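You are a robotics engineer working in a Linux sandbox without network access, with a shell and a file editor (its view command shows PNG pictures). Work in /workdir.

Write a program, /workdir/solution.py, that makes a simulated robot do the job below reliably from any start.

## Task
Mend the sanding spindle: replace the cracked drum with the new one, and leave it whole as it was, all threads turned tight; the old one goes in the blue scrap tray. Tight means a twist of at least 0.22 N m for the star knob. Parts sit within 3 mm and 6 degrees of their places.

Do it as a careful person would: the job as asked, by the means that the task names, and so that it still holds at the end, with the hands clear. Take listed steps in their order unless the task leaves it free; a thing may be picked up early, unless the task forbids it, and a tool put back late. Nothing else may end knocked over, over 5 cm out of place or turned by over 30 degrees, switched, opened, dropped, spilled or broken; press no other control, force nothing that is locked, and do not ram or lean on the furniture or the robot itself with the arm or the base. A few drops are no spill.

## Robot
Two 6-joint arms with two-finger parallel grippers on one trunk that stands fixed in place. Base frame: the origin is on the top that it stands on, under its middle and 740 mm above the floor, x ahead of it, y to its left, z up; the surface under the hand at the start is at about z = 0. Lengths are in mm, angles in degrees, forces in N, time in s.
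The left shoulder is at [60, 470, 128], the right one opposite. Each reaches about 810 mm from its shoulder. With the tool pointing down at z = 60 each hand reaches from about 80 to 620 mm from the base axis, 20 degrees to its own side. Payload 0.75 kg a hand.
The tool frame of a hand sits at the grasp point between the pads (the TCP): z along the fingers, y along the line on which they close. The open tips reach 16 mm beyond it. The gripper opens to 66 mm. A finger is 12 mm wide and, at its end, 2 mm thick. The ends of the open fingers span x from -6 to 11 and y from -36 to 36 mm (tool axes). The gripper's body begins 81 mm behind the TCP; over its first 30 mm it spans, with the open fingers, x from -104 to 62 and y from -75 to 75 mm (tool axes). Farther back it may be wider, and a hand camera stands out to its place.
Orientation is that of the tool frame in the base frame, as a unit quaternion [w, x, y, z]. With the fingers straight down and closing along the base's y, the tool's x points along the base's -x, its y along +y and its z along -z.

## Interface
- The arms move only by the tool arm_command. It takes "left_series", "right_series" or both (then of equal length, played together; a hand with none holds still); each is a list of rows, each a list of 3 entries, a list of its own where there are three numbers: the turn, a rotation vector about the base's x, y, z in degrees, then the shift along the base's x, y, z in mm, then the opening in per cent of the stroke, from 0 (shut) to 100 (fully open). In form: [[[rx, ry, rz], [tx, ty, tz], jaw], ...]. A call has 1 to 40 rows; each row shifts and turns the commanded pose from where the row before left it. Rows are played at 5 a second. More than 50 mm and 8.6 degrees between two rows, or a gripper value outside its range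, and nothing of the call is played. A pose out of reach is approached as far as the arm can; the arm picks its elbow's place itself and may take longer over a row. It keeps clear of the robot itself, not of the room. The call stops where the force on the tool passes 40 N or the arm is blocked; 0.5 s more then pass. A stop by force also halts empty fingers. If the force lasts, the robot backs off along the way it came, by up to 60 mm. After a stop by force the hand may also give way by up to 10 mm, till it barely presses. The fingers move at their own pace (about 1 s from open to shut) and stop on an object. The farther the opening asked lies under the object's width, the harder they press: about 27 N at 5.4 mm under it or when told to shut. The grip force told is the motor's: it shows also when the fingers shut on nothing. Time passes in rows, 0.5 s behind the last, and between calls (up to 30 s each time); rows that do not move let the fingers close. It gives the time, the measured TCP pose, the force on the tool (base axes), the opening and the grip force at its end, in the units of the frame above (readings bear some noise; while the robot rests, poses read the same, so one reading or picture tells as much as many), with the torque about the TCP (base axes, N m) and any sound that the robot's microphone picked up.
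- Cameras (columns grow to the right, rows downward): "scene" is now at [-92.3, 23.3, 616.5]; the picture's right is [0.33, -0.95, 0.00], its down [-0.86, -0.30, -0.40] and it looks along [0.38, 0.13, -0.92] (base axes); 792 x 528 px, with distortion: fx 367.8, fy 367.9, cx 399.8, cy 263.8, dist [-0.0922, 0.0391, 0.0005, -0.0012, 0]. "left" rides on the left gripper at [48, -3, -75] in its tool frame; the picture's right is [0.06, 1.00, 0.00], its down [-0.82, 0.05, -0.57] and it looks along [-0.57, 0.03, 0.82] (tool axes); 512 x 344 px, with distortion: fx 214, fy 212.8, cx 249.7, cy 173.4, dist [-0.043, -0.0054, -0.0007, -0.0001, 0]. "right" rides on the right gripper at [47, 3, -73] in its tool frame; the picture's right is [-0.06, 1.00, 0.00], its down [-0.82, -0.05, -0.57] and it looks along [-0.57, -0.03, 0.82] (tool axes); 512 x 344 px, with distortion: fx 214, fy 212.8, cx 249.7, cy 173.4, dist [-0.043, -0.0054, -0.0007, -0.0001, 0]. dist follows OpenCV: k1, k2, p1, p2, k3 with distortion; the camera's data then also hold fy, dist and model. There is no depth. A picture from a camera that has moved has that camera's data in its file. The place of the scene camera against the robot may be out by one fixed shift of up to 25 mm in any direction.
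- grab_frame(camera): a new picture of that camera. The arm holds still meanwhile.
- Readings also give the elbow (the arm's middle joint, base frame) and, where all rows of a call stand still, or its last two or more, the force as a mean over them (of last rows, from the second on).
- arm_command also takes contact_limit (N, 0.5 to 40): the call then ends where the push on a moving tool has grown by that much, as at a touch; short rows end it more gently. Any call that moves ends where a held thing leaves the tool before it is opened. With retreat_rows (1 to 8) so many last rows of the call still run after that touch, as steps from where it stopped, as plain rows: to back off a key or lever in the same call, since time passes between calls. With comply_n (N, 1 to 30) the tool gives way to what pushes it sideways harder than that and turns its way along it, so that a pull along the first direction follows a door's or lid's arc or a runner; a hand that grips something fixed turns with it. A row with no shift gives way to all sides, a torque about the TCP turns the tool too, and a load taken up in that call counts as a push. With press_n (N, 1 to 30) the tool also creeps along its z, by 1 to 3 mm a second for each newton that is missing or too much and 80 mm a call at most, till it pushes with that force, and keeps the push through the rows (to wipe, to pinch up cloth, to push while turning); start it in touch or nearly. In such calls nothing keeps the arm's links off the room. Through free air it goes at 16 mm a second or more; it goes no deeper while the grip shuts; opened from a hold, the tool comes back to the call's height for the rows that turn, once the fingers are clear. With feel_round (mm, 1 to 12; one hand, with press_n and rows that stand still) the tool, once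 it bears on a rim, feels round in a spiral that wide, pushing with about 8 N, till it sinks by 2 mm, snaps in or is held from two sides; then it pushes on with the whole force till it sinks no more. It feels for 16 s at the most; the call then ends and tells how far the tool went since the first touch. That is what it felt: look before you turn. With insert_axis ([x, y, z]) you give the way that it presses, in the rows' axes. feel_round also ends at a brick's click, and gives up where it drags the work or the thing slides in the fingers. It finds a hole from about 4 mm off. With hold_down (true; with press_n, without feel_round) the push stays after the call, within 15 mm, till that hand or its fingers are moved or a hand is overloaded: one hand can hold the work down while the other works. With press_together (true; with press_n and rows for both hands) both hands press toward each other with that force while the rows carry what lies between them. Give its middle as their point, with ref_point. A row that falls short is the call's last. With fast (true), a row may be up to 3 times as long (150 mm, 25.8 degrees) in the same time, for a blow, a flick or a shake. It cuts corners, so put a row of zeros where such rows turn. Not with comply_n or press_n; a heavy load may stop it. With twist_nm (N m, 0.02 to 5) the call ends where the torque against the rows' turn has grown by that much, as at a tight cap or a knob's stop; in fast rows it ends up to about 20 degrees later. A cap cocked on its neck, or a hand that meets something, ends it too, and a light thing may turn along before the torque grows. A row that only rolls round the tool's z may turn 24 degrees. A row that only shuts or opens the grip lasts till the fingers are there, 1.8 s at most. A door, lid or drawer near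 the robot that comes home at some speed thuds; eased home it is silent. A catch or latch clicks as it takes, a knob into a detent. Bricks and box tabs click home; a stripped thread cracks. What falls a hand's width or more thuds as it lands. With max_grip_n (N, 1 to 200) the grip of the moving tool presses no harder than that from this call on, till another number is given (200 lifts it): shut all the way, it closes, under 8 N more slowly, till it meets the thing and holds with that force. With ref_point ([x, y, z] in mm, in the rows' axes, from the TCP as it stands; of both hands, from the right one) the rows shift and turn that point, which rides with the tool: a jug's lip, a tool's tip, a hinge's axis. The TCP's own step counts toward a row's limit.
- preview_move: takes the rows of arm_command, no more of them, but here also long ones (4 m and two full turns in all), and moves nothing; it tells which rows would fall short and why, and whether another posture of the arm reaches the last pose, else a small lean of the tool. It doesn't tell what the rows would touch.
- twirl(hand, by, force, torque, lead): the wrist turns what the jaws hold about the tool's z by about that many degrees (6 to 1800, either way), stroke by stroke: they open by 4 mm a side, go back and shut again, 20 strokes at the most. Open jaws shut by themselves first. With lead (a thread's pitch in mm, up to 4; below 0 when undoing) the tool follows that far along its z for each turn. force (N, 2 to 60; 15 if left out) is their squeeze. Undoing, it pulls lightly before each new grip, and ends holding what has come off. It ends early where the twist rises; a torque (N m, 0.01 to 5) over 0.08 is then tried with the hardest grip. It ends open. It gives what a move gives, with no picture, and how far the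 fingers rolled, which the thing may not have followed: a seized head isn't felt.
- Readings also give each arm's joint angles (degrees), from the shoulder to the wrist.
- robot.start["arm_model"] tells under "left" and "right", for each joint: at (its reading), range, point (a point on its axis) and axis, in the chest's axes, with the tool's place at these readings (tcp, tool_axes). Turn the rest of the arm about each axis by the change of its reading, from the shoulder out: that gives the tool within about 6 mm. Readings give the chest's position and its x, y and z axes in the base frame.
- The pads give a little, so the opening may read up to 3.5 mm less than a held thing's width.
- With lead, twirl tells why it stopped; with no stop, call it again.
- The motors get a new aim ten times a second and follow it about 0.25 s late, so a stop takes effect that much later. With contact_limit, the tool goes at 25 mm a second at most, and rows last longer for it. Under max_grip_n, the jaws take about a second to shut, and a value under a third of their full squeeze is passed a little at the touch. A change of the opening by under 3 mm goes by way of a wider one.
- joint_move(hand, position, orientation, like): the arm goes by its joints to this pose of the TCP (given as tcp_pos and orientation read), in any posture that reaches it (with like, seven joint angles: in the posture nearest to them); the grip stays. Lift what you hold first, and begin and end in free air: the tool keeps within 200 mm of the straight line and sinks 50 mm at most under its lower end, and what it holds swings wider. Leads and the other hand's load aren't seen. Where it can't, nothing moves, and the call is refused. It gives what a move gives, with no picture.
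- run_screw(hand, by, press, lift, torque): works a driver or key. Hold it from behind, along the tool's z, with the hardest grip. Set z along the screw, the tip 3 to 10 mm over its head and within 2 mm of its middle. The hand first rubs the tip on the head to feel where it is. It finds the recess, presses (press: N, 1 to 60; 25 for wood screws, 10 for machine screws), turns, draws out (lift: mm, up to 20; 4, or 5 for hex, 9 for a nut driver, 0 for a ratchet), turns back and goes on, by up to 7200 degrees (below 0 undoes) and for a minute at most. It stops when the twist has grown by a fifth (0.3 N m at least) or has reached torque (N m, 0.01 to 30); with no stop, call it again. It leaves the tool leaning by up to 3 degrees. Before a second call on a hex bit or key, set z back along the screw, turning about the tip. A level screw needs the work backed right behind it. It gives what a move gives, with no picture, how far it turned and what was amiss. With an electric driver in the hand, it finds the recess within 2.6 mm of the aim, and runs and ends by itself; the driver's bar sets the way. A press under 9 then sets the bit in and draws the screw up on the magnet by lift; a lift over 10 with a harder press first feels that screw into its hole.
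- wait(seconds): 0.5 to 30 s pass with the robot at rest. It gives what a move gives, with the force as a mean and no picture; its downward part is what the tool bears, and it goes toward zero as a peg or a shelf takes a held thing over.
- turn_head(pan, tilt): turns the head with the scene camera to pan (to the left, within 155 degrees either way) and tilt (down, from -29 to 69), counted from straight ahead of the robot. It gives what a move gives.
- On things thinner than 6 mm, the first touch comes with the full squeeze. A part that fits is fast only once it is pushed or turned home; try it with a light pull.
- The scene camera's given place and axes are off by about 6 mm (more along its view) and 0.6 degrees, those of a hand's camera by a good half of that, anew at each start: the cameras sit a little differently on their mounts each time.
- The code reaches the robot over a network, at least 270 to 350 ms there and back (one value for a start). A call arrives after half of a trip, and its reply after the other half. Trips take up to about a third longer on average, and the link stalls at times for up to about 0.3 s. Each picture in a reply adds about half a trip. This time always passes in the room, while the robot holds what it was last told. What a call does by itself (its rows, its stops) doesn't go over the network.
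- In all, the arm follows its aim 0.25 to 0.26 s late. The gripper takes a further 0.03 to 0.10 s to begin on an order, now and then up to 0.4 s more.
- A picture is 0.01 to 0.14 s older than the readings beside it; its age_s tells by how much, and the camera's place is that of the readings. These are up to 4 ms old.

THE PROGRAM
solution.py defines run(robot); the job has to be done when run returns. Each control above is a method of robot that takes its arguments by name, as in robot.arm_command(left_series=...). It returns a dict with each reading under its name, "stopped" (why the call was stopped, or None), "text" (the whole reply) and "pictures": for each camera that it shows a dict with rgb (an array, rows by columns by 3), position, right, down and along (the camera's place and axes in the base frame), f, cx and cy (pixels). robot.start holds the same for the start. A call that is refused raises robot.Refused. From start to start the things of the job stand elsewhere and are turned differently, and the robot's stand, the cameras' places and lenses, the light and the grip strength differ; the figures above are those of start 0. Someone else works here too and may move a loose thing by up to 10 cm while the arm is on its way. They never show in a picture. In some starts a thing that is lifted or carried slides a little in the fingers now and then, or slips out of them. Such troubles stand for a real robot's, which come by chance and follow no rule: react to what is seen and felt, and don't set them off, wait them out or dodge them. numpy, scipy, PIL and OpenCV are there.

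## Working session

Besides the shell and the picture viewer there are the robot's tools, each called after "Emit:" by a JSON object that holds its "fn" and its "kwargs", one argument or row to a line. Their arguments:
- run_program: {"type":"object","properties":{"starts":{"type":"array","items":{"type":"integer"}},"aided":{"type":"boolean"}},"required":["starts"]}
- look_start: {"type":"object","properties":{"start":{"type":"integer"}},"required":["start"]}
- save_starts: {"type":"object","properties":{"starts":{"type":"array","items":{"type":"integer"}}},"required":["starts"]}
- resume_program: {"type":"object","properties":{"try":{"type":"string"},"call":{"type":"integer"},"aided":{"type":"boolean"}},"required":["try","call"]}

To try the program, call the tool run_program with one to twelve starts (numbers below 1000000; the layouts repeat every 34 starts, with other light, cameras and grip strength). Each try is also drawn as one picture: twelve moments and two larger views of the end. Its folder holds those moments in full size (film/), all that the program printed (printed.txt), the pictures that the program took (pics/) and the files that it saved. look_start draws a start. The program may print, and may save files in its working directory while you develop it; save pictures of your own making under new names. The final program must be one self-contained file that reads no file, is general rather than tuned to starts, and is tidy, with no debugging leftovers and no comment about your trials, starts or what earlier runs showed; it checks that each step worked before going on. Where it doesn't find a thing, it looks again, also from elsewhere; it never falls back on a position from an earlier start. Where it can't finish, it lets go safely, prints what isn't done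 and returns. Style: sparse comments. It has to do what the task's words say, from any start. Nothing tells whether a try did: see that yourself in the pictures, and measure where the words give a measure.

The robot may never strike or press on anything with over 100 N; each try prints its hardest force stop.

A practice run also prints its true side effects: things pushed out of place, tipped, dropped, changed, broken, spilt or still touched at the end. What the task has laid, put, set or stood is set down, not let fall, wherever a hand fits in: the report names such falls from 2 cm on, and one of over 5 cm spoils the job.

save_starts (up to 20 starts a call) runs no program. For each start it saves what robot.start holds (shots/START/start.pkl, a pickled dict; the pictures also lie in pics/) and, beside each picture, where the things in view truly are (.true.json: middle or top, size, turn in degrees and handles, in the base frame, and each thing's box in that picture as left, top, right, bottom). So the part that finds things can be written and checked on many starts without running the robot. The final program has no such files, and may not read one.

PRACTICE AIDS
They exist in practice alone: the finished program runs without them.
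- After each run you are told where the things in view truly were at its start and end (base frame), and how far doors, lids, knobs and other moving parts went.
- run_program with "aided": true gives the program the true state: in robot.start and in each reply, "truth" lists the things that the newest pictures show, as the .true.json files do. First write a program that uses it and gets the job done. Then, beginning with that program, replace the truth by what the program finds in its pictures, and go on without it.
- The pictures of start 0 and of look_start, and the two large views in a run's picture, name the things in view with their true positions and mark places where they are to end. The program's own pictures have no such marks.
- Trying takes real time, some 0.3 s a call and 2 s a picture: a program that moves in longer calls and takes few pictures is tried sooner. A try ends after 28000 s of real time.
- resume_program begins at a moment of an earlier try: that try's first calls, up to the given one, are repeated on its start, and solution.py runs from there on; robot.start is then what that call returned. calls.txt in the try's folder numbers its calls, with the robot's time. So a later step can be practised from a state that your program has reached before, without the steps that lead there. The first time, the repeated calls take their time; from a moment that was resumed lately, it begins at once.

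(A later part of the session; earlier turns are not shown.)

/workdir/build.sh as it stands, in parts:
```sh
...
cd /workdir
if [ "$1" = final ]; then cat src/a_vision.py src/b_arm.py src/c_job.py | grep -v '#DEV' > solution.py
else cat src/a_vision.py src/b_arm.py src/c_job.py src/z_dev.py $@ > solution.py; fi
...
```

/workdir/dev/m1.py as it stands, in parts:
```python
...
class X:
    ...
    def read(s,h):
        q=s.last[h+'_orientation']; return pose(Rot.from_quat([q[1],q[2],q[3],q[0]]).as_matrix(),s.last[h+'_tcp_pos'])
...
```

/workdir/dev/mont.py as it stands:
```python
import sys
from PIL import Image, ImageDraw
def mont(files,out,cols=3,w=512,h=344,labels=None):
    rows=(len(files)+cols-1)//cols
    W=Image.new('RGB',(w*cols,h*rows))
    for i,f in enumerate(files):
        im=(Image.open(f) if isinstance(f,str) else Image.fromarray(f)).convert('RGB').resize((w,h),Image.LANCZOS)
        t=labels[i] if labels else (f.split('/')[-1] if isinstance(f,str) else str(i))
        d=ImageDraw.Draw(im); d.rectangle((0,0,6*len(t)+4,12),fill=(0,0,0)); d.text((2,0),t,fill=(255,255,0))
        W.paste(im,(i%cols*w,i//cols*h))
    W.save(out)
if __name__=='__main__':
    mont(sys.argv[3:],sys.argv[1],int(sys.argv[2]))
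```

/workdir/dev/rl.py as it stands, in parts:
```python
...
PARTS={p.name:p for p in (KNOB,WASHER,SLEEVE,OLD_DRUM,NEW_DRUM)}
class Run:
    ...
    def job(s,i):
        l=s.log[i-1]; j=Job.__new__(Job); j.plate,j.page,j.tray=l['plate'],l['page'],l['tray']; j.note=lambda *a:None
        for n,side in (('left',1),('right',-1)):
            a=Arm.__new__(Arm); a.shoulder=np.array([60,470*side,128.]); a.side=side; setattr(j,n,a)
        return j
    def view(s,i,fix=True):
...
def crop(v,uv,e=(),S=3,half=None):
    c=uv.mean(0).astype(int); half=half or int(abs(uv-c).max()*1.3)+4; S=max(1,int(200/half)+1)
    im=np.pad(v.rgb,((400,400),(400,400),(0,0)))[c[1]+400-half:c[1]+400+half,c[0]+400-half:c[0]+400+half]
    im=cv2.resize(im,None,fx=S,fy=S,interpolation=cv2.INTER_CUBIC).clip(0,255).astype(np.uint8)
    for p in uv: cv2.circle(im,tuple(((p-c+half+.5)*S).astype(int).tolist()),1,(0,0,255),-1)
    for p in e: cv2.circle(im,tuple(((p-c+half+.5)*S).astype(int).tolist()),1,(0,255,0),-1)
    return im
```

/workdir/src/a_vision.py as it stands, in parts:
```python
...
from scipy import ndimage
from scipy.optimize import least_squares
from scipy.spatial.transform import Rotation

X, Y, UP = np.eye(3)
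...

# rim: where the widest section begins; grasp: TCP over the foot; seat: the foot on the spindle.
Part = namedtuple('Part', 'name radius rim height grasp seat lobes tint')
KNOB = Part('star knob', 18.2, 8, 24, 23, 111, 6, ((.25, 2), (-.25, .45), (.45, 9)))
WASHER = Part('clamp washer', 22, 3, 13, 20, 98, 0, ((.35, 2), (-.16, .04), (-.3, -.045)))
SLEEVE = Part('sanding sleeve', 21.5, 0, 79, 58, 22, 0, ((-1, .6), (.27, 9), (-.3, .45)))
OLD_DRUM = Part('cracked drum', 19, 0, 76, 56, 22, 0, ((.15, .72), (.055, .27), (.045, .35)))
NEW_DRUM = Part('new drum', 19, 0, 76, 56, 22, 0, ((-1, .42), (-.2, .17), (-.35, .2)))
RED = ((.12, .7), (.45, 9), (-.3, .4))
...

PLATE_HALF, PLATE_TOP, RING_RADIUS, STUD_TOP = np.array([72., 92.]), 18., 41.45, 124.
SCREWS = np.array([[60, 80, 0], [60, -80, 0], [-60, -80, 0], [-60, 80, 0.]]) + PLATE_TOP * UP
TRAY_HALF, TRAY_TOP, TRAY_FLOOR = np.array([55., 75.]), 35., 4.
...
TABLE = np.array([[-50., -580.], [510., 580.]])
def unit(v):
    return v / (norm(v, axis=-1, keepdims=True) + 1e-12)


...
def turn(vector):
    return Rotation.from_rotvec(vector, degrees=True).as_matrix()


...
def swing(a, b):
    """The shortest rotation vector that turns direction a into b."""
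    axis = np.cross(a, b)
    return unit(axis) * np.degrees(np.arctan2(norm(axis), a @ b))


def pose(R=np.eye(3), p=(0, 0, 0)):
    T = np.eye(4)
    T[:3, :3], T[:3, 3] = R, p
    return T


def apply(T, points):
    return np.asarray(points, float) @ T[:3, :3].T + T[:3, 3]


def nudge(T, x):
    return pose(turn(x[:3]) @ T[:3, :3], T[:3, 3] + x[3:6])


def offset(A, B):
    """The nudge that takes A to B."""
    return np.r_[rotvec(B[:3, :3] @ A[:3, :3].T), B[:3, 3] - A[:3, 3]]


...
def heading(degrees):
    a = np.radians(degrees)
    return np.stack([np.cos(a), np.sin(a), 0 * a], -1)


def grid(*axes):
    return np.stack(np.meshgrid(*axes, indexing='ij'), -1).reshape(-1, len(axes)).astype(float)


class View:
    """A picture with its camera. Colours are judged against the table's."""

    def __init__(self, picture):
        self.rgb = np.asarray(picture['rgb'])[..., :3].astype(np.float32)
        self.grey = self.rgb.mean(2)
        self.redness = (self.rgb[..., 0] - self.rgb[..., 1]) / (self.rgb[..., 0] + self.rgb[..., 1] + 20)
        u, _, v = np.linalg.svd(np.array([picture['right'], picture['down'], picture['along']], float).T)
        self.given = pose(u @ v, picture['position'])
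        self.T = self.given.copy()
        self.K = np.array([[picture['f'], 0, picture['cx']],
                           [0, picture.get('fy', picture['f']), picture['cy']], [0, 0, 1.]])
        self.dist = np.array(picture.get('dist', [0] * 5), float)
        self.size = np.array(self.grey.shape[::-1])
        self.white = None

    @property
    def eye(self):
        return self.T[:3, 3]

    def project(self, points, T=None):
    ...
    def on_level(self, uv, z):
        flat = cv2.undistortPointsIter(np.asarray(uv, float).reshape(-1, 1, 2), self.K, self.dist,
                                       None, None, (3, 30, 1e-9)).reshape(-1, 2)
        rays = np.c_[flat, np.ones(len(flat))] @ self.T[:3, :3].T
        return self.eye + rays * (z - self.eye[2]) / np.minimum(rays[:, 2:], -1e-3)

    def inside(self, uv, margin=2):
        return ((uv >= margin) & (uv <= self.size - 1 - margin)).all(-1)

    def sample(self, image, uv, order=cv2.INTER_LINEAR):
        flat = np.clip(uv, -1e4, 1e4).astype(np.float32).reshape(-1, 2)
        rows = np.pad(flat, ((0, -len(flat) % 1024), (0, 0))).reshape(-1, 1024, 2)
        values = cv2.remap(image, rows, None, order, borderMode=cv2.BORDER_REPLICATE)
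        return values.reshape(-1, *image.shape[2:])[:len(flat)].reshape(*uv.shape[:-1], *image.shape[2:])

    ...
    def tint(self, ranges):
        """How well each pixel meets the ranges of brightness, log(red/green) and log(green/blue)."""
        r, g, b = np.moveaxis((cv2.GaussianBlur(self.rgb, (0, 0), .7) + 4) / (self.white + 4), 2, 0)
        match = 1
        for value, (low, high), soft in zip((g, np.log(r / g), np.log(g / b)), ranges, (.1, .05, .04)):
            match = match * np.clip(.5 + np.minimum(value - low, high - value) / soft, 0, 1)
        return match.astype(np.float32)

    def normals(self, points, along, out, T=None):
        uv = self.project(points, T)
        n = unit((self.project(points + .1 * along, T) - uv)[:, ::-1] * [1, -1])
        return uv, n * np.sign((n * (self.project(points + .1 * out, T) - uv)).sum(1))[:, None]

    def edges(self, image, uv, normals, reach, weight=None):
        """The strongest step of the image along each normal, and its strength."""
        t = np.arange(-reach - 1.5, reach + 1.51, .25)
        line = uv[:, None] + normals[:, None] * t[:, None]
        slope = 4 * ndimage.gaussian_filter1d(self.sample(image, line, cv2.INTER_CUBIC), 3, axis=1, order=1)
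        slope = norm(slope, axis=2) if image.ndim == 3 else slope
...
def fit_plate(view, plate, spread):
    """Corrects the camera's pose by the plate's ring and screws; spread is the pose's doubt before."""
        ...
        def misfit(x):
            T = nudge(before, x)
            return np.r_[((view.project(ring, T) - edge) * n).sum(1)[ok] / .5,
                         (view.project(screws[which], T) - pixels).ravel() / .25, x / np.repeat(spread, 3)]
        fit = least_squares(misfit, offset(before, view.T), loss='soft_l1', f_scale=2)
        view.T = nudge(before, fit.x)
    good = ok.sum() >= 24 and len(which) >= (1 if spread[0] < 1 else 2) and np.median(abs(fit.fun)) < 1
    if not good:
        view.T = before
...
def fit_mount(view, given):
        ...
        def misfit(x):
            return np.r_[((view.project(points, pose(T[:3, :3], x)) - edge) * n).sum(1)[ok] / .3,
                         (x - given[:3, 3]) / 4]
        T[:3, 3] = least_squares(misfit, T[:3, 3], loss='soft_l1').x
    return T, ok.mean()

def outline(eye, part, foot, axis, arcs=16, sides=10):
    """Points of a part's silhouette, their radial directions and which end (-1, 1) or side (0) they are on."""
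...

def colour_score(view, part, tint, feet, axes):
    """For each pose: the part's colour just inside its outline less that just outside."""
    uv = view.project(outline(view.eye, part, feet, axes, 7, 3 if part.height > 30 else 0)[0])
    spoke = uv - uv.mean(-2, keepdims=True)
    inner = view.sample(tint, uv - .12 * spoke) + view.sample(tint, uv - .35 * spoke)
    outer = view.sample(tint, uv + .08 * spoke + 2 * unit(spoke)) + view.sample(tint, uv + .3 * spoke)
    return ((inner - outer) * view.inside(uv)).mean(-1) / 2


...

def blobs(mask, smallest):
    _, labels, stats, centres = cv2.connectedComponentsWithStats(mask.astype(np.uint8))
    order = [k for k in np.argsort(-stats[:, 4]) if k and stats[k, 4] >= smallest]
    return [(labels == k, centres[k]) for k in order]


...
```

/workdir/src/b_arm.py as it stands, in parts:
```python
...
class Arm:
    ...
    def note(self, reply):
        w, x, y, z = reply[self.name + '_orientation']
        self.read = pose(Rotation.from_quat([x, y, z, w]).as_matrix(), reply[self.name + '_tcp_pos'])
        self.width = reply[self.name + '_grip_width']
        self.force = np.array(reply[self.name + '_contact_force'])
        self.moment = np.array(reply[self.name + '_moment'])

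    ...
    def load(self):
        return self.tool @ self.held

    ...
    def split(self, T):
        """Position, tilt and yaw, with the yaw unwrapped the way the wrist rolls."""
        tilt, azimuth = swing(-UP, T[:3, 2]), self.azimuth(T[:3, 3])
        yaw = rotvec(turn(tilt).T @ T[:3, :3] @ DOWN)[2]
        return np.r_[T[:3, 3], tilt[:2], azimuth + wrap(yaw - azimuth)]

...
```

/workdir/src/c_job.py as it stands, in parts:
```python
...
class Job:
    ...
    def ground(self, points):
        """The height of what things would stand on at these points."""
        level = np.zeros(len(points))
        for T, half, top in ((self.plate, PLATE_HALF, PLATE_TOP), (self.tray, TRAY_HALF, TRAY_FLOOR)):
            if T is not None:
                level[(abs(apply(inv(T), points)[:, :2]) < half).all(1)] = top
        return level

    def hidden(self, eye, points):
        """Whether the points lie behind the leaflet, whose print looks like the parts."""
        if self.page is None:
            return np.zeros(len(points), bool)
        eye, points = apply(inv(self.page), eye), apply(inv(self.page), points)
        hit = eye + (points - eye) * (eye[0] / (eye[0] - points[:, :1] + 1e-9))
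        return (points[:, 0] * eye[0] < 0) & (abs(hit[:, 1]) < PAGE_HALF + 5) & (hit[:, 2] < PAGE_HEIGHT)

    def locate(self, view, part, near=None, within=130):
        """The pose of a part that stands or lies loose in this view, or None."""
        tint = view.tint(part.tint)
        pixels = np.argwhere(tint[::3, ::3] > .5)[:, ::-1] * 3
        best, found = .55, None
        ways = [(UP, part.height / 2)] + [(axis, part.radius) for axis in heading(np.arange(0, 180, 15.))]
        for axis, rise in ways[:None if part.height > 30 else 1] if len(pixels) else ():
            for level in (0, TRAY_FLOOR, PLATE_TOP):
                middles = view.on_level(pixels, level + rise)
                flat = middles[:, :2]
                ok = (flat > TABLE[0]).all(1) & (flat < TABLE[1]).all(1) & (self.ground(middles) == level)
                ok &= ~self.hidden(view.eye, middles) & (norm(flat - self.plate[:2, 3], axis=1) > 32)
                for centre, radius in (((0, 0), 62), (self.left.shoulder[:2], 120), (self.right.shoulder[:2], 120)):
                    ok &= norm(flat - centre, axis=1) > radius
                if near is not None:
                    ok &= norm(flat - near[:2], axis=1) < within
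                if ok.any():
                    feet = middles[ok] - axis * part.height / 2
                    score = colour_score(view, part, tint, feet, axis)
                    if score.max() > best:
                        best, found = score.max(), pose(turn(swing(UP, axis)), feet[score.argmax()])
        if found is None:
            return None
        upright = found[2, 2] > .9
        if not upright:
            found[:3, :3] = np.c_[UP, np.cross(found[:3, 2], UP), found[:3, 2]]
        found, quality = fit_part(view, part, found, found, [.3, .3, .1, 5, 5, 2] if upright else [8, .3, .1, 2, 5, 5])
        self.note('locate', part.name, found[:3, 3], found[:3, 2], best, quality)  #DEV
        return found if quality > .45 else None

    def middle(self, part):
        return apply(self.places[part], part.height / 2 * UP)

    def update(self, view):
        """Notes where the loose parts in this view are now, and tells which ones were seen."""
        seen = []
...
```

View /tmp/m.png

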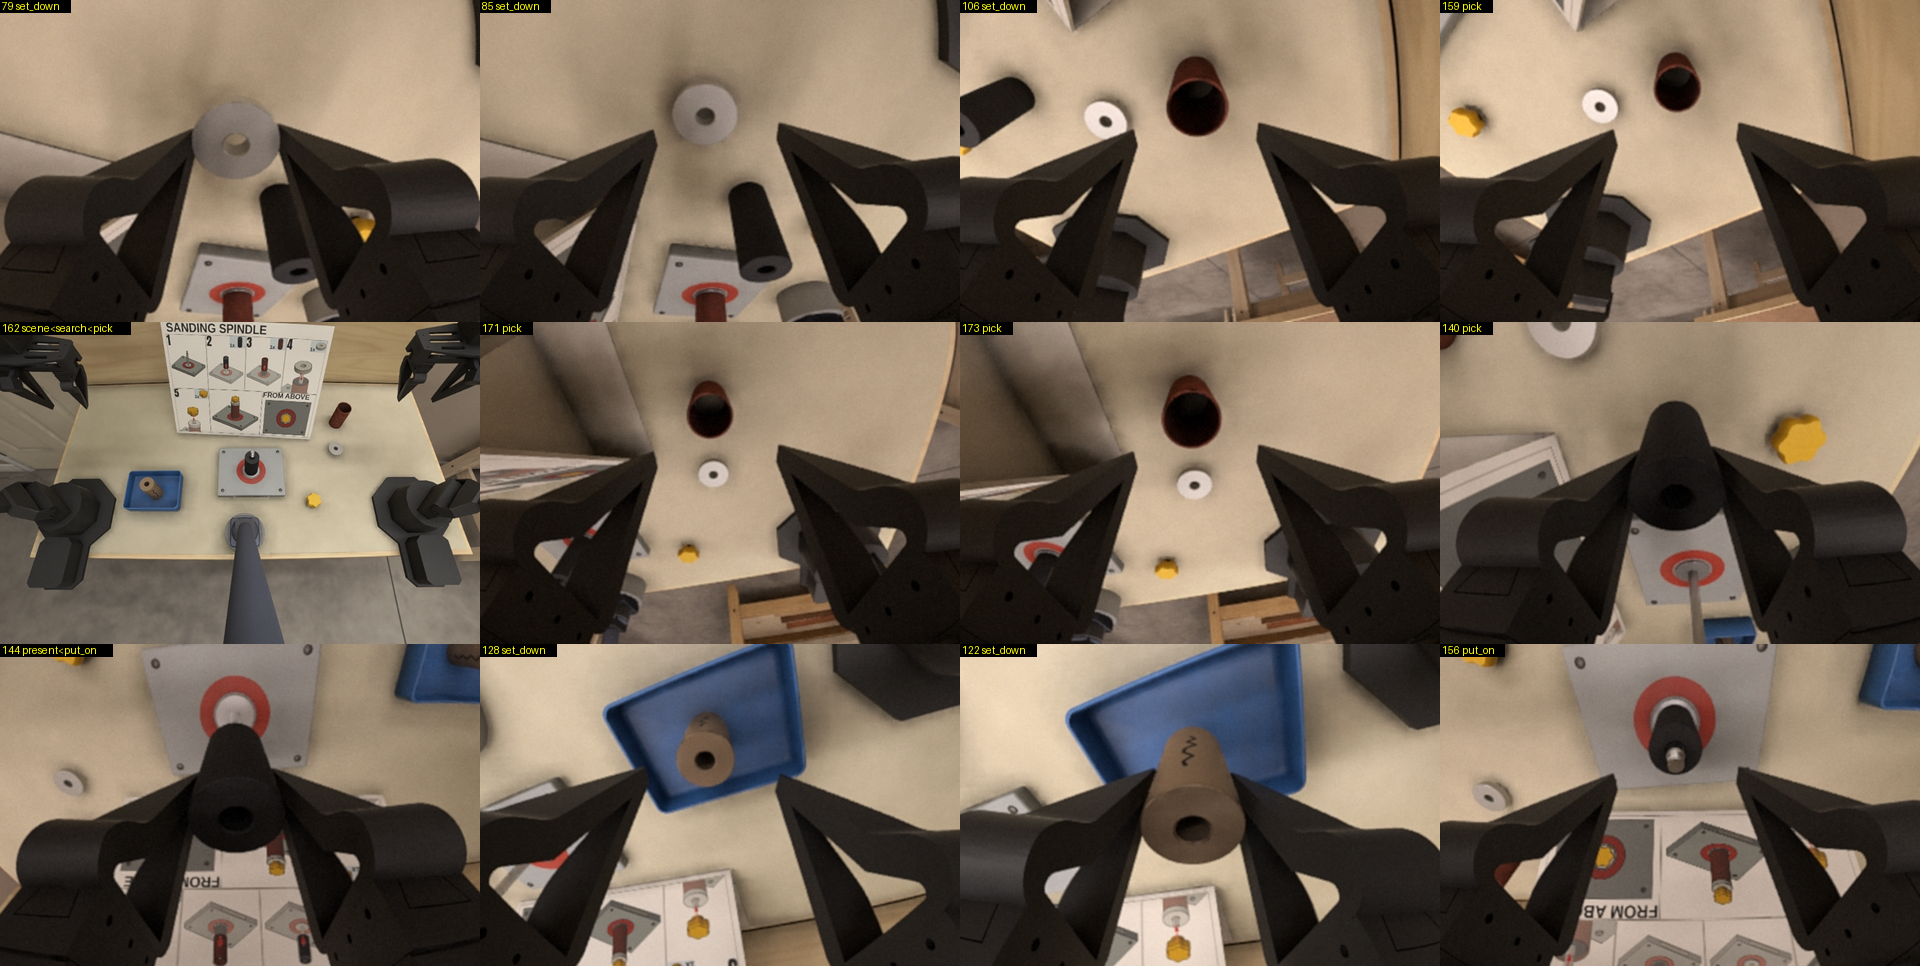

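```bash
cd /workdir && python3 - <<'E'
s=open('src/a_vision.py').read()
s=s.replace("from scipy.optimize import least_squares\n","")
s=s.replace("WASHER = Part('clamp washer', 22, 3, 13,","WASHER = Part('clamp washer', 22, 13, 13,")
s=s.replace("# rim: where the widest section begins;","# rim: where the outline that shows begins;")
s=s.replace('''class View:
''','''def solve(misfit, x, doubt, tolerance=1.):
    """Robust least squares; doubt is how far each unknown is expected to lie from zero."""
    for _ in range(5):
        r = misfit(x)
        if not len(r):
            break
        J = np.stack([misfit(x + step) - r for step in 1e-3 * np.eye(len(x))], 1) / 1e-3
        weighted = J.T / (1 + (r / max(tolerance, 1.5 * np.median(abs(r)))) ** 2)
        x = x - np.linalg.solve(weighted @ J + np.diag(doubt ** -2.), weighted @ r + x / doubt ** 2)
    return x, misfit(x)


class View:
''',1)
s=s.replace('''                         (view.project(screws[which], T) - pixels).ravel() / .25, x / np.repeat(spread, 3)]
        fit = least_squares(misfit, offset(before, view.T), loss='soft_l1', f_scale=2)
        view.T = nudge(before, fit.x)
    good = ok.sum() >= 24 and len(which) >= (1 if spread[0] < 1 else 2) and np.median(abs(fit.fun)) < 1
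''','''                         (view.project(screws[which], T) - pixels).ravel() / .25]
        x, rest = solve(misfit, offset(before, view.T), np.repeat(spread, 3), 3 * reach)
        view.T = nudge(before, x)
    good = ok.sum() >= (24 if which else 40) and (spread[0] < 1 or len(which) > 1) and np.median(abs(rest)) < 1
''')
s=s.replace('''            return np.r_[((view.project(points, pose(T[:3, :3], x)) - edge) * n).sum(1)[ok] / .3,
                         (x - given[:3, 3]) / 4]
        T[:3, 3] = least_squares(misfit, T[:3, 3], loss='soft_l1').x
''','''            return ((view.project(points - x, given) - edge) * n).sum(1)[ok] / .3
        T[:3, 3] = given[:3, 3] + solve(misfit, (T - given)[:3, 3], np.full(3, 4.), 1.5)[0]
''')
s=s.replace('''        return match.astype(np.float32)
''','''        return match.astype(np.float32)

    def shows(self, part):
        """The part's colour, with the sleeve's black inside taken as its own."""
        if part not in self.tints:
            tint = self.tint(part.tint)
            if part is SLEEVE:
                within = cv2.morphologyEx(tint, cv2.MORPH_CLOSE, np.ones((121, 121), np.uint8))
                tint = np.maximum(tint, within * self.tint(BLACK))
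            self.tints[part] = tint
        return self.tints[part]
''').replace("        self.white = None\n","        self.white, self.tints, self.on_plate = None, {}, False\n")
s=s.replace("RED = (","BLACK = ((-1, .2), (-9, 9), (-9, 9))\nRED = (")
s=s.replace("PLATE_HALF, PLATE_TOP,","BORE = 7.\nPLATE_HALF, PLATE_TOP,",1)
i=s.index('def colour_score'); j=s.index('def blobs')
s=s[:i]+'''def colour_score(view, part, feet, axes):
    """For each pose: the part's colour just inside its outline less that just outside."""
    tint = view.shows(part)
    uv = view.project(outline(view.eye, part, feet, axes, 7, 3 if part.height > 30 else 0)[0])
    spoke = uv - uv.mean(-2, keepdims=True)
    inner = view.sample(tint, uv - .12 * spoke) + view.sample(tint, uv - .35 * spoke)
    outer = view.sample(tint, uv + .08 * spoke + 2 * unit(spoke)) + view.sample(tint, uv + .3 * spoke)
    return ((inner - outer) * view.inside(uv)).mean(-1) / 2


def edge_score(view, part, feet, axes):
    """For each pose: how much of the outline lies on an edge of the picture."""
    uv = view.project(outline(view.eye, part, feet, axes, 14, 5 if part.height > 30 else 0)[0])
    step = 1.5 * unit(uv - uv.mean(-2, keepdims=True))
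    shade = np.log(cv2.GaussianBlur(view.rgb, (0, 0), .8) + 15)
    change = norm(view.sample(shade, uv + step) - view.sample(shade, uv - step), axis=-1)
    return (np.tanh(change / .2) * view.inside(uv)).mean(-1)


def match(view, part, feet, axes):
    """For each pose: how much it looks like the part, from 0 to 1. The shiny washer goes by its shape."""
    if part is WASHER:
        return .55 * edge_score(view, part, feet, axes) + .45 * edge_score(view, part._replace(radius=BORE), feet, axes)
    return .75 * colour_score(view, part, feet, axes) + .25 * edge_score(view, part, feet, axes)


def fit_part(view, part, T, prior, spread):
    """Refines the pose T of a part by its edges; spread is the doubt of prior, in prior's own axes.

    Returns the pose and the share of the outline that agrees with it."""
    light = 255 * (view.rgb / 255) ** 2
    x = np.r_[offset(np.eye(4), inv(prior) @ T), 0, 0]
    doubt = np.r_[spread, [3 if part.lobes else .01] * 2]
    tolerance = 2 if part.lobes else 1
    for reach in (3, 2, 2) if part is WASHER else (5, 4, 2 + tolerance):
        T = prior @ nudge(np.eye(4), x)
        points, radial, end = outline(view.eye, part, T[:3, 3], T[:3, 2], 24, 12 if part.height > 30 else 0)
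        if part is WASHER:
            hole = outline(view.eye, part._replace(radius=BORE), T[:3, 3], T[:3, 2], 8, 0)
            points, radial, end = (np.concatenate(pair) for pair in zip((points, radial, end), hole))
        local, spokes = apply(inv(T), points), radial @ T[:3, :3]
        angle = part.lobes * np.arctan2(spokes[:, 1], spokes[:, 0])
        wave = np.c_[np.cos(angle), np.sin(angle)]

        def placed(x):
            return apply(prior @ nudge(np.eye(4), x), local + spokes * (wave @ x[6:])[:, None])
        along = np.where(end[:, None] == 0, T[:3, 2], np.cross(T[:3, 2], radial))
        uv, n = view.normals(placed(x), along, points - apply(T, .5 * (part.rim + part.height) * UP))
        edge, strength = view.edges(light, uv, n, reach, None if part is WASHER else view.shows(part))
        ok = strength > 1.5

        def misfit(x):
            return ((view.project(placed(x)) - edge) * n).sum(1)[ok] / .7
        x, rest = solve(misfit, x, doubt, tolerance)
    view.dbg = (edge[ok], uv, rest * .7, x)  #DEV
    return prior @ nudge(np.eye(4), x), (abs(rest) < 1.5 * tolerance).sum() / len(ok)


def fit_near(view, part, prior, spread):
    """Finds a part within about twice the spread of the prior pose."""
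    def steps(doubt, step):
        return np.arange(-(2 * doubt // step), 2 * doubt // step + 1) * step
    tips = grid(steps(spread[0], 3), steps(spread[1], 3), [0])
    shifts = grid(steps(spread[3], 1.2), steps(spread[4], 1.2), steps(spread[5], 2))
    axes = np.repeat(turn(tips)[:, :, 2], len(shifts), 0)
    moves = np.c_[np.repeat(tips, len(shifts), 0), np.tile(shifts, (len(tips), 1))]
    feet = moves[:, 3:] + min(part.grasp, part.height - 5) * (UP - axes)
    score = match(view, part, apply(prior, feet), axes @ prior[:3, :3].T) - .007 * ((moves / spread) ** 2).sum(1)
    k = score.argmax()
    return fit_part(view, part, prior @ pose(turn(moves[k, :3]), feet[k]), prior, spread)


'''+s[j:]
open('src/a_vision.py','w').write(s)
s=open('src/c_job.py').read()
i=s.index('    def locate('); j=s.index('    def middle(')
s=s[:i]+'''    def locate(self, view, part, near=None, within=130):
        """The pose of a part that stands or lies loose in this view, or None."""
        tint = cv2.dilate(view.shows(part), np.ones((9, 9), np.uint8)) if part is WASHER else view.shows(part)
        stride = 2 if part is WASHER else 3
        pixels = np.argwhere(tint[::stride, ::stride] > .5)[:, ::-1] * stride
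        ways = [(UP, (part.rim + part.height) / 2, (part.rim + part.height) / 2)]
        if part.height > 30:
            ways += [(axis, part.height / 2, part.radius) for axis in heading(np.arange(0, 180, 15.))]
        best, found = .6, None
        for axis, along, rise in ways if len(pixels) else ():
            for level in (0, TRAY_FLOOR, PLATE_TOP):
                middles = view.on_level(pixels, level + rise)
                flat = middles[:, :2]
                ok = (flat > TABLE[0]).all(1) & (flat < TABLE[1]).all(1) & (self.ground(middles) == level)
                ok &= ~self.hidden(view.eye, middles) & (norm(flat - self.plate[:2, 3], axis=1) > 32)
                for centre, radius in (((0, 0), 62), (self.left.shoulder[:2], 120), (self.right.shoulder[:2], 120)):
                    ok &= norm(flat - centre, axis=1) > radius
                if near is not None:
                    ok &= norm(flat - near[:2], axis=1) < within
                if ok.any():
                    feet = middles[ok] - axis * along
                    score = match(view, part, feet, axis) - (0 if axis is UP else .06)
                    if score.max() > best:
                        best, found = score.max(), pose(turn(swing(UP, axis)), feet[score.argmax()])
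        if found is None:
            return None
        upright = found[2, 2] > .9
        if not upright:
            found[:3, :3] = np.c_[UP, np.cross(found[:3, 2], UP), found[:3, 2]]
        spread = [.3, .3, .1, 5, 5, 1.5] if upright else [8, .3, .1, 1.5, 5, 5]
        found, quality = fit_part(view, part, found, found, spread)
        self.note('locate', part.name, found[:3, 3], found[:3, 2], best, quality)  #DEV
        return found if quality > .55 else None

'''+s[j:]
open('src/c_job.py','w').write(s)
E
cat > dev/t3.py <<'E'
import sys,time; sys.path.insert(0,'/workdir/dev')
from rl import *
res={}; ims=[];lab=[]
for d in sys.argv[1:]:
    r=Run(d); sp=None
    for i in r.grabs:
        l=r.log[i-1]
        if l['plate'] is None: continue
        v=r.view(i); j=r.job(i); cam=l['k']['camera']
        if sp is None: sp=np.array([180,-20 if l['plate'][1,3]>-45 else -70,0])
        if 'unscrew' in l['where'] or 'screw_on' in l['where']: continue
        onp=fit_plate(v,l['plate'],(.5,3))
        sh=l['plate'][:3,3]-sp; out=[]; j.note=lambda *a:out.append(a)
        for n,p in PARTS.items():
            t=v.truth.get(n); out.clear(); T=j.locate(v,p)
            loose=t is not None and t['foot_top_z'][0]<6 and not (cam!='scene' and v.arm['part']==n)
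            if T is not None and loose and norm(T[:2,3]-sh[:2]-t['centre'][:2])<15:
                near=norm(v.eye-T[:3,3])
                res.setdefault((n,cam=='scene',near<190,onp),[]).append(np.r_[T[:2,3]-sh[:2]-t['centre'][:2],T[2,3]-t['foot_top_z'][0],out[0][-2:]])
            elif T is not None or loose:
                print(d,i,cam,n,'FALSE' if T is not None else 'miss',out and out[0][2:],t and t['centre'])
                if T is not None: ims.append(crop(v,v.dbg[1],v.dbg[0])); lab.append(f'{i} F {n}')
                elif len(ims)<24: ims.append(crop(v,v.project(np.array([t['centre']])+sh),half=50)); lab.append(f'{i} m {n}')
np.set_printoptions(precision=2)
for k,a in sorted(res.items()): a=np.array(a); print(k,len(a),a.mean(0),a.std(0)[:3],a.min(0)[3:])
if ims: mont(ims[:32],'/tmp/m.png',8,200,200,lab)
E
time python3 dev/t3.py 009_start0 009_start12 2>&1 | cut -c1-170 | tail -70
```

```text
009_start12 140 right clamp washer miss (array([135.8, -54.1,  19.3]), array([ 0.0, -0.0,  1.0]), np.float32(0.6201973), np.float64(0.515625)) [61.0, -239.0, 7.0]
009_start12 140 right cracked drum miss [] [115.0, 193.0, 42.0]
009_start12 142 right clamp washer miss (array([137.3, -57.0,  18.5]), array([ 0.0, -0.0,  1.0]), np.float32(0.632128), np.float64(0.3125)) [61.0, -239.0, 7.0]
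009_start12 142 right cracked drum miss [] [115.0, 193.0, 42.0]
009_start12 145 right clamp washer miss (array([136.9, -56.3,  17.2]), array([-0.0, -0.0,  1.0]), np.float32(0.62203354), np.float64(0.21875)) [61.0, -239.0, 7.0]
009_start12 145 right cracked drum miss [] [115.0, 193.0, 42.0]
009_start12 148 right clamp washer miss [] [61.0, -239.0, 7.0]
009_start12 148 right cracked drum miss [] [115.0, 193.0, 42.0]
009_start12 151 right clamp washer miss [] [61.0, -239.0, 7.0]
009_start12 151 right cracked drum miss [] [115.0, 193.0, 42.0]
009_start12 154 right clamp washer miss (array([215.4, -64.2,  15.0]), array([ 0.0, -0.0,  1.0]), np.float32(0.6702694), np.float64(0.296875)) [61.0, -239.0, 7.0]
009_start12 154 right cracked drum miss [] [115.0, 193.0, 42.0]
009_start12 157 right clamp washer miss (array([102.2, 353.5,   0.7]), array([-0.0,  0.0,  1.0]), np.float32(0.8413601), np.float64(0.53125)) [61.0, -239.0, 7.0]
009_start12 157 right sanding sleeve FALSE (array([  63.7, -227.8,    7.2]), array([0.0, 0.0, 1.0]), np.float32(0.84360313), np.float64(0.9583333333333334)) [63.0, -237.0
009_start12 157 right cracked drum miss (array([127.1, 267.5,  18.3]), array([0.1, 1.0, 0.0]), np.float32(0.6646392), np.float64(0.5138888888888888)) [115.0, 193.0, 42.0]
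009_start12 160 scene clamp washer FALSE (array([216.1, -68.7,  17.3]), array([ 0.0, -0.0,  1.0]), np.float32(0.92983603), np.float64(0.921875)) [61.0, -239.0, 7.0]
009_start12 160 scene sanding sleeve FALSE (array([  67.0, -231.9,    1.0]), array([ 0.0, -0.0,  1.0]), np.float32(0.99231166), np.float64(0.9583333333333334)) [63.0, -23
009_start12 160 scene cracked drum miss [] [115.0, 193.0, 42.0]
009_start12 163 right clamp washer miss (array([  63.2, -227.6,   -4.4]), array([0.0, 0.0, 1.0]), np.float32(0.8431045), np.float64(0.515625)) [61.0, -239.0, 7.0]
009_start12 163 right cracked drum miss (array([121.0, 268.0,  18.7]), array([ 0.3,  1.0, -0.0]), np.float32(0.6856738), np.float64(0.4583333333333333)) [115.0, 193.0, 42
009_start12 166 scene clamp washer FALSE (array([216.1, -68.7,  17.3]), array([ 0.0, -0.0,  1.0]), np.float32(0.9272893), np.float64(0.90625)) [61.0, -239.0, 7.0]
009_start12 166 scene sanding sleeve FALSE (array([  66.9, -231.9,    1.0]), array([ 0.0, -0.0,  1.0]), np.float32(0.9926064), np.float64(0.9583333333333334)) [63.0, -237
009_start12 166 scene cracked drum miss [] [115.0, 193.0, 42.0]
009_start12 169 right clamp washer miss (array([111.8, 346.2,  -0.1]), array([0.0, 0.0, 1.0]), np.float32(0.8575754), np.float64(0.421875)) [61.0, -239.0, 7.0]
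009_start12 169 right sanding sleeve FALSE (array([  63.6, -227.1,    6.7]), array([-0.0,  0.0,  1.0]), np.float32(0.92182404), np.float64(0.9861111111111112)) [63.0, -23
009_start12 169 right cracked drum miss (array([127.7, 268.8,  18.4]), array([ 0.0,  1.0, -0.0]), np.float32(0.65221095), np.float64(0.4166666666666667)) [115.0, 193.0, 4
009_start12 172 scene clamp washer FALSE (array([216.1, -68.7,  17.3]), array([ 0.0, -0.0,  1.0]), np.float32(0.9273921), np.float64(0.921875)) [61.0, -239.0, 7.0]
009_start12 172 scene sanding sleeve FALSE (array([  67.0, -231.9,    1.0]), array([ 0.0, -0.0,  1.0]), np.float32(0.9925926), np.float64(0.9722222222222222)) [63.0, -237
009_start12 172 scene cracked drum miss [] [115.0, 193.0, 42.0]
009_start12 175 right clamp washer miss (array([111.9, 341.2,   0.1]), array([0.0, 0.0, 1.0]), np.float32(0.8536476), np.float64(0.4375)) [61.0, -239.0, 7.0]
009_start12 175 right sanding sleeve FALSE (array([  63.5, -227.6,    7.4]), array([0.0, 0.0, 1.0]), np.float32(0.929596), np.float64(1.0)) [63.0, -237.0, 52.0]
009_start12 175 right cracked drum miss (array([127.2, 271.9,  18.1]), array([ 0.0,  1.0, -0.0]), np.float32(0.64718515), np.float64(0.4027777777777778)) [115.0, 193.0, 4
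009_start12 177 right star knob miss [] [159.0, -235.0, 12.0]
009_start12 177 right clamp washer miss (array([173.1, 344.9,  -1.1]), array([-0.0,  0.0,  1.0]), np.float32(0.810805), np.float64(0.4375)) [61.0, -239.0, 7.0]
009_start12 177 right sanding sleeve FALSE (array([  63.7, -227.5,    9.3]), array([-0.0, -0.0,  1.0]), np.float32(0.9805024), np.float64(1.0)) [63.0, -237.0, 52.0]
009_start12 177 right cracked drum miss [] [115.0, 193.0, 42.0]
009_start12 183 right star knob miss [] [159.0, -235.0, 12.0]
009_start12 183 right clamp washer miss (array([176.2, -93.0,  17.6]), array([0.0, 0.0, 1.0]), np.float32(0.7805985), np.float64(0.421875)) [61.0, -239.0, 7.0]
009_start12 183 right cracked drum miss [] [115.0, 193.0, 42.0]
009_start12 185 right clamp washer miss (array([ 253.1, -141.6,   18.2]), array([-0.0,  0.0,  1.0]), np.float32(0.7312285), np.float64(0.40625)) [61.0, -239.0, 7.0]
009_start12 185 right cracked drum miss [] [115.0, 193.0, 42.0]
009_start12 187 right clamp washer miss (array([ 259.6, -147.3,   -0.5]), array([0.0, 0.0, 1.0]), np.float32(0.6953032), np.float64(0.390625)) [61.0, -239.0, 7.0]
009_start12 187 right cracked drum miss [] [115.0, 193.0, 42.0]
009_start12 190 right clamp washer miss (array([ 258.9, -146.2,    0.0]), array([0.0, 0.0, 1.0]), np.float32(0.69312894), np.float64(0.34375)) [61.0, -239.0, 7.0]
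009_start12 190 right cracked drum miss [] [115.0, 193.0, 42.0]
009_start12 192 right clamp washer miss [] [61.0, -239.0, 7.0]
009_start12 192 right cracked drum miss [] [115.0, 193.0, 42.0]
009_start12 195 right clamp washer miss [] [61.0, -239.0, 7.0]
009_start12 195 right cracked drum miss [] [115.0, 193.0, 42.0]
009_start12 199 right clamp washer miss (array([226.1, -52.2,  16.6]), array([0.0, 0.0, 1.0]), np.float32(0.7112856), np.float64(0.34375)) [61.0, -239.0, 7.0]
009_start12 199 right cracked drum miss [] [115.0, 193.0, 42.0]
009_start12 202 right cracked drum miss [] [115.0, 193.0, 42.0]
009_start12 205 right cracked drum miss [] [115.0, 193.0, 42.0]
009_start12 207 right star knob miss [] [159.0, -235.0, 12.0]
009_start12 207 right clamp washer miss (array([151.8, -95.9,  17.7]), array([0.0, 0.0, 1.0]), np.float32(0.75809246), np.float64(0.546875)) [61.0, -239.0, 7.0]
009_start12 207 right cracked drum miss [] [115.0, 193.0, 42.0]
009_start12 210 scene cracked drum miss (array([125.1, 211.9,   3.3]), array([ 0.0, -0.0,  1.0]), np.float32(0.6082007), np.float64(0.3055555555555556)) [115.0, 193.0, 42
('clamp washer', False, np.False_, False) 10 [-4.09  4.47 -0.97  0.96  0.97] [1.35 0.56 0.47] [0.90 0.81]
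('clamp washer', False, np.False_, np.True_) 12 [-0.17  2.59  0.23  0.83  0.88] [0.98 1.20 0.45] [0.78 0.66]
('clamp washer', True, np.False_, np.True_) 1 [-0.50  0.54 -0.45  0.98  1.00] [0.00 0.00 0.00] [0.98 1.00]
('cracked drum', False, np.False_, False) 1 [ 3.93  5.93 -1.04  0.76  0.58] [0.00 0.00 0.00] [0.76 0.58]
('new drum', False, np.False_, False) 1 [-4.86  4.11 -0.14  0.66  0.67] [0.00 0.00 0.00] [0.66 0.67]
('new drum', False, np.False_, np.True_) 15 [ 1.26 -1.19 -1.23  0.93  0.93] [0.40 0.53 0.67] [0.65 0.62]
('new drum', False, np.True_, np.True_) 1 [ 0.52 -0.23 -1.61  0.99  1.00] [0.00 0.00 0.00] [0.99 1.00]
('sanding sleeve', False, np.False_, False) 8 [-5.14  3.96 -4.71  0.93  1.00] [0.51 0.37 0.60] [0.89 1.00]
('sanding sleeve', True, np.False_, np.True_) 5 [ 2.34  0.47 -1.92  0.92  1.00] [0.06 0.05 0.02] [0.92 1.00]
('star knob', False, np.False_, False) 8 [-7.17  4.15 -0.53  0.88  0.93] [2.77 0.76 1.36] [0.83 0.88]
('star knob', False, np.False_, np.True_) 34 [-0.14 -1.01 -3.08  0.91  0.89] [1.01 1.06 0.88] [0.61 0.56]
('star knob', False, np.True_, np.True_) 2 [ 0.20 -0.16 -2.20  0.93  0.91] [1.00 0.18 0.92] [0.93 0.90]
('star knob', True, np.False_, np.True_) 9 [-0.56  0.48 -0.49  0.86  0.75] [0.81 0.49 0.35] [0.85 0.73]
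real	1m44.001s
user	1m44.532s
sys	0m0.768s
```

View /tmp/m.png

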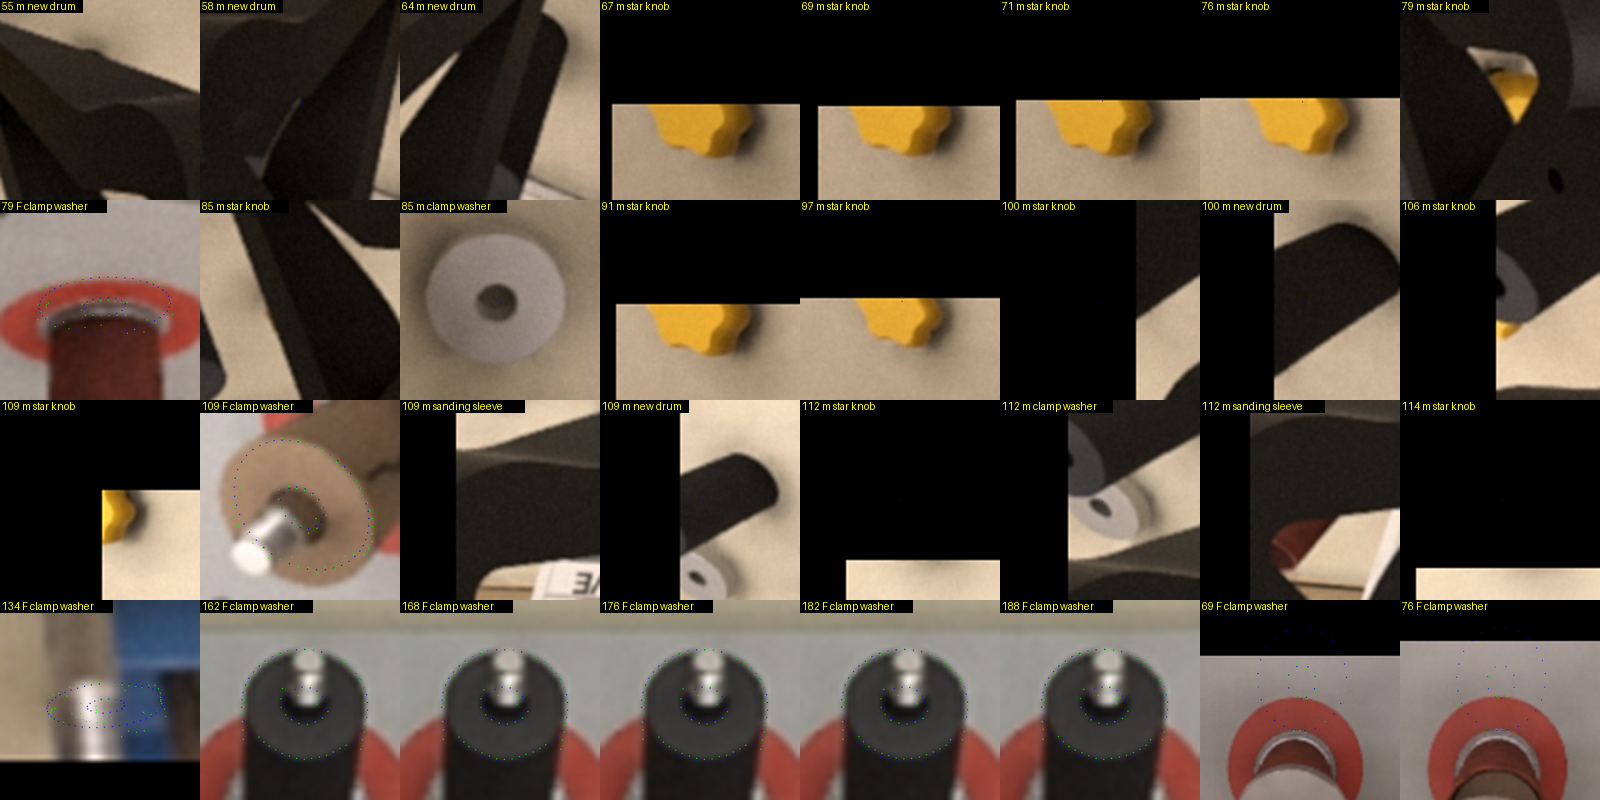

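```bash
cd /workdir && python3 - <<'E'
import pickle
for d in ('009_start0','009_start12'):
    for i,l in enumerate(pickle.load(open(f'runs/{d}/log.pkl','rb'))):
        if 'feel_round' in l['k']: print(i+1,l['o']['stopped'],'||',l['o']['text'].split('head pan')[1][:600])
E
grep -n "take_off\|unscrew" runs/009_start12/trace.txt | grep " l \[\|can_pass\|roll" | cut -c1-170 | tail -32 | awk 'NR%2==0 || /l \[/'
```

```text
148 None || , tilt: [0.0, 68.7]
146 stopped in row 3 (right hand): it sank and bears again, or is held from two sides; the commanded pose is now the measured one || , tilt: [0.0, 68.7]
stopped in row 3 (right hand): it sank and bears again, or is held from two sides; the commanded pose is now the measured one
191 None || , tilt: [0.0, 68.7]
22: 21 roll<unscrew t47 r [  2.2   0.3 132.3  -0.5   0.2 -76.4] F[ 3.1 10.3 -0.1] M[-0.7  1.0 -0.6] w55.9  
27: 26 roll<unscrew t58 r [  2.0   1.5 134.0  -0.5   0.1 -76.3] F[ 3.0 10.2 -0.9] M[-0.4  0.6  0.0] w56.5  
32: 31 roll<unscrew t69 r [  1.7   1.9 135.0  -0.4   0.2 -76.4] F[ 3.6 13.8  1.6] M[-2.5  1.5 -0.2] w56.2  
37: 36 roll<unscrew t80 r [  1.6   0.7 135.5  -0.6   0.1 -76.3] F[ 2.4  7.9 -2.1] M[ 2.0 -0.1 -0.5] w56.2  
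42: 41 roll<unscrew t90 r [  2.0   1.4 138.0  -0.7   0.2 -76.4] F[ 2.8 10.6 -1.2] M[1.7 0.4 0.2] w56.4  
47: 46 roll<unscrew t101 r [  1.3   0.9 139.0  -0.4   0.2 -76.2] F[ 3.2 13.8  1.5] M[-2.3  1.3 -0.3] w55.9  
52: 51 roll<unscrew t111 r [  2.0   0.9 140.3  -0.6   0.1 -76.5] F[ 3.6 13.7  1.3] M[-2.5  0.6  0.1] w56.2  
72: 67 can_pass<choose<take_off every row is in reach
116:106 move<travel<take_off t221 l [ -1.7  93.5 209.3   0.0  -0.3   0.1] F[-2.3 12.0 -4.5] M[-1.8  0.1 -0.3] w66.0  
119:109 move<travel<centre_over<take_off t229 l [  0.8   4.5 141.4 -10.1   8.9  50.2] F[-1.7  2.4 -1.7] M[-0.7 -0.8  0.7] w66.0  
121:111 move<centre_over<take_off t234 l [  3.3   2.1 149.4 -11.7   9.7  50.1] F[-1.0  1.9 -1.2] M[ 0.4 -0.8  0.3] w66.0  
123:113 shift<reach_height<take_off t237 l [  2.8   3.2  85.6 -12.5   9.1  50.1] F[ 0.2 -2.0  4.6] M[ 2.7 -0.3 -0.5] w66.0  
124:114 shift<reach_height<take_off t238 l [  2.9   3.0  77.5 -12.6   9.2  50.0] F[ 0.8 -1.0  4.9] M[ 2.6 -0.5 -0.8] w66.0  
125:115 grip<close_on<take_off t240 l [ -0.5   2.7  75.6 -12.3   9.5  49.8] F[ 0.3 -2.9  5.7] M[ 4.2  0.9 -1.0] w37.0  
126:116 shift<take_off t244 l [  1.2   2.9 211.6 -11.9   9.3  49.7] F[-6.1 20.2 -8.4] M[-2.1 -1.0  0.0] w36.8  
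```

```bash
cd /workdir && python3 - <<'E'
s=open('src/a_vision.py').read()
s=s.replace("'star knob', 18.2, 8, 24, 23,","'star knob', 17.9, 8, 24, 23,").replace("'clamp washer', 22, 13, 13, 20,","'clamp washer', 22, 13, 13, 21,")
s=s.replace("((.35, 2), (-.16, .04), (-.3, -.045))","((.35, 2), (-.16, .04), (-.3, -.025))")
s=s.replace("'sanding sleeve', 21.5,","'sanding sleeve', 21.3,").replace("'cracked drum', 19, 0, 76, 56, 22, 0, ((.15, .72), (.055, .27), (.045, .35))","'cracked drum', 18.9, 0, 76, 56, 22, 0, ((.12, .95), (.055, .27), (.03, .35))").replace("'new drum', 19,","'new drum', 18.9,")
s=s.replace('''def match(view, part, feet, axes):
    """For each pose: how much it looks like the part, from 0 to 1. The shiny washer goes by its shape."""
    if part is WASHER:
        return .55 * edge_score(view, part, feet, axes) + .45 * edge_score(view, part._replace(radius=BORE), feet, axes)
    return''','''def washer_score(view, feet, axes):
    """For each pose: a rim and a hole with an even, grey face between them."""
    rim, hole = (edge_score(view, WASHER._replace(radius=r), feet, axes) for r in (WASHER.radius, BORE))
    uv = view.project(np.concatenate([outline(view.eye, WASHER._replace(radius=r), feet, axes, 6, 0)[0]
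                                      for r in (11.5, 18)], -2))
    face = view.sample(view.grey, uv)
    even = np.clip(1.4 - 4 * face.std(-1) / (face.mean(-1) + 1), 0, 1)
    grey = np.minimum(1, .6 + view.sample(view.shows(WASHER), uv).mean(-1))
    return (.55 * rim + .45 * hole) * even * grey


def match(view, part, feet, axes):
    """For each pose: how much it looks like the part, from 0 to 1."""
    if part is WASHER:
        return washer_score(view, feet, axes)
    return''')
open('src/a_vision.py','w').write(s)
s=open('src/c_job.py').read()
s=s.replace("                ok &= ~self.hidden(view.eye, middles) &","                ok &= (unit(view.eye - middles)[:, 2] > .45) & ~self.hidden(view.eye, middles)\n                ok &=").replace("ok &= (norm(flat - self.plate[:2, 3], axis=1) > 32)","ok &= norm(flat - self.plate[:2, 3], axis=1) > 32")
open('src/c_job.py','w').write(s)
s=open('dev/t3.py').read()
s=s.replace("            elif T is not None or loose:","""            elif T is not None or loose and clear(v,np.array(t['centre'])+sh,cam):""").replace("res={};","""def clear(v,c,cam):
    u=v.project(c)
    return v.inside(u,45) and (cam=='scene' or u[1]<110 or abs(u[0]-250)<35 and u[1]<260)
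res={};""").replace("out and out[0][2:],t and t['centre'])","out and np.r_[out[0][2],out[0][4:]],t and t['centre'])").replace("np.set_printoptions(precision=2)\n","").replace("res={};","np.set_printoptions(precision=2); res={};").replace("near<190,onp","bool(near<190),bool(onp)")
open('dev/t3.py','w').write(s)
E
time python3 dev/t3.py 009_start0 009_start12 2>&1 | grep -v "start12 \(1[0-9][0-9]\|9.\|20.\) .*\(clamp washer miss\|sleeve FALSE\)"| cut -c1-150 | tail -50
```

```text
009_start0 122 left new drum FALSE [370.72 265.50  20.73   0.68   0.56] [193.0, -207.0, 38.0]
009_start0 128 left cracked drum miss [107.94 242.94   3.42   0.84   0.54] [117.0, 248.0, 42.0]
009_start0 168 scene cracked drum miss [107.63 244.02   3.55   0.72   0.51] [117.0, 248.0, 42.0]
009_start0 182 scene cracked drum miss [107.92 244.45   2.97   0.72   0.53] [117.0, 248.0, 42.0]
009_start0 188 scene cracked drum miss [113.22 250.54  -2.63   0.72   0.33] [117.0, 248.0, 42.0]
009_start12 160 scene cracked drum miss [125.48 211.70   3.84   0.71   0.36] [115.0, 193.0, 42.0]
009_start12 166 scene cracked drum miss [116.09 201.98   3.35   0.71   0.50] [115.0, 193.0, 42.0]
009_start12 172 scene clamp washer FALSE [ 237.32 -139.32   18.23    0.62    0.62] [61.0, -239.0, 7.0]
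009_start12 172 scene cracked drum miss [121.35 207.58  -2.26   0.71   0.36] [115.0, 193.0, 42.0]
009_start12 210 scene cracked drum miss [121.09 207.27  -1.52   0.71   0.39] [115.0, 193.0, 42.0]
('clamp washer', False, False, False) 9 [-4.19  4.43 -0.94  0.96  0.99] [1.39 0.58 0.49] [0.92 0.89]
('clamp washer', False, False, True) 11 [0.01 2.31 0.22 0.82 0.88] [0.75 1.64 0.41] [0.68 0.61]
('clamp washer', False, True, True) 3 [-0.15 -0.19 -0.39  0.74  0.89] [1.48 0.77 0.50] [0.62 0.77]
('clamp washer', True, False, True) 6 [ 0.48  1.16 -0.03  0.86  0.98] [0.44 0.28 0.19] [0.83 0.97]
('cracked drum', False, False, False) 1 [ 3.84  6.16 -0.40  0.96  0.76] [0.00 0.00 0.00] [0.96 0.76]
('cracked drum', True, False, True) 2 [-2.10  0.23 -1.17  0.72  0.56] [0.07 0.03 0.02] [0.71 0.56]
('new drum', False, False, False) 1 [-4.28  3.96  0.40  0.66  0.67] [0.00 0.00 0.00] [0.66 0.67]
('new drum', False, False, True) 15 [ 1.17 -0.92 -0.76  0.93  0.93] [0.38 0.76 0.72] [0.65 0.62]
('new drum', False, True, True) 1 [ 0.43 -0.05 -1.09  1.00  1.00] [0.00 0.00 0.00] [1.00 1.00]
('sanding sleeve', False, False, False) 8 [-4.81  3.96 -3.54  0.95  1.00] [0.45 0.49 0.57] [0.91 1.00]
('sanding sleeve', True, False, True) 5 [ 1.89  0.78 -1.38  0.94  1.00] [0.06 0.05 0.02] [0.94 1.00]
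('star knob', False, False, False) 8 [-6.60  4.13  0.11  0.89  0.94] [2.53 0.94 1.08] [0.83 0.88]
('star knob', False, False, True) 33 [-0.42 -0.36 -1.72  0.93  0.90] [0.88 0.84 0.84] [0.63 0.60]
('star knob', False, True, True) 2 [-0.20 -0.76 -0.47  0.95  0.91] [0.78 0.18 0.75] [0.94 0.90]
('star knob', True, False, True) 9 [-0.48  0.42 -0.21  0.88  0.76] [0.79 0.51 0.37] [0.86 0.73]
real	1m52.341s
user	1m51.778s
sys	0m1.127s
```

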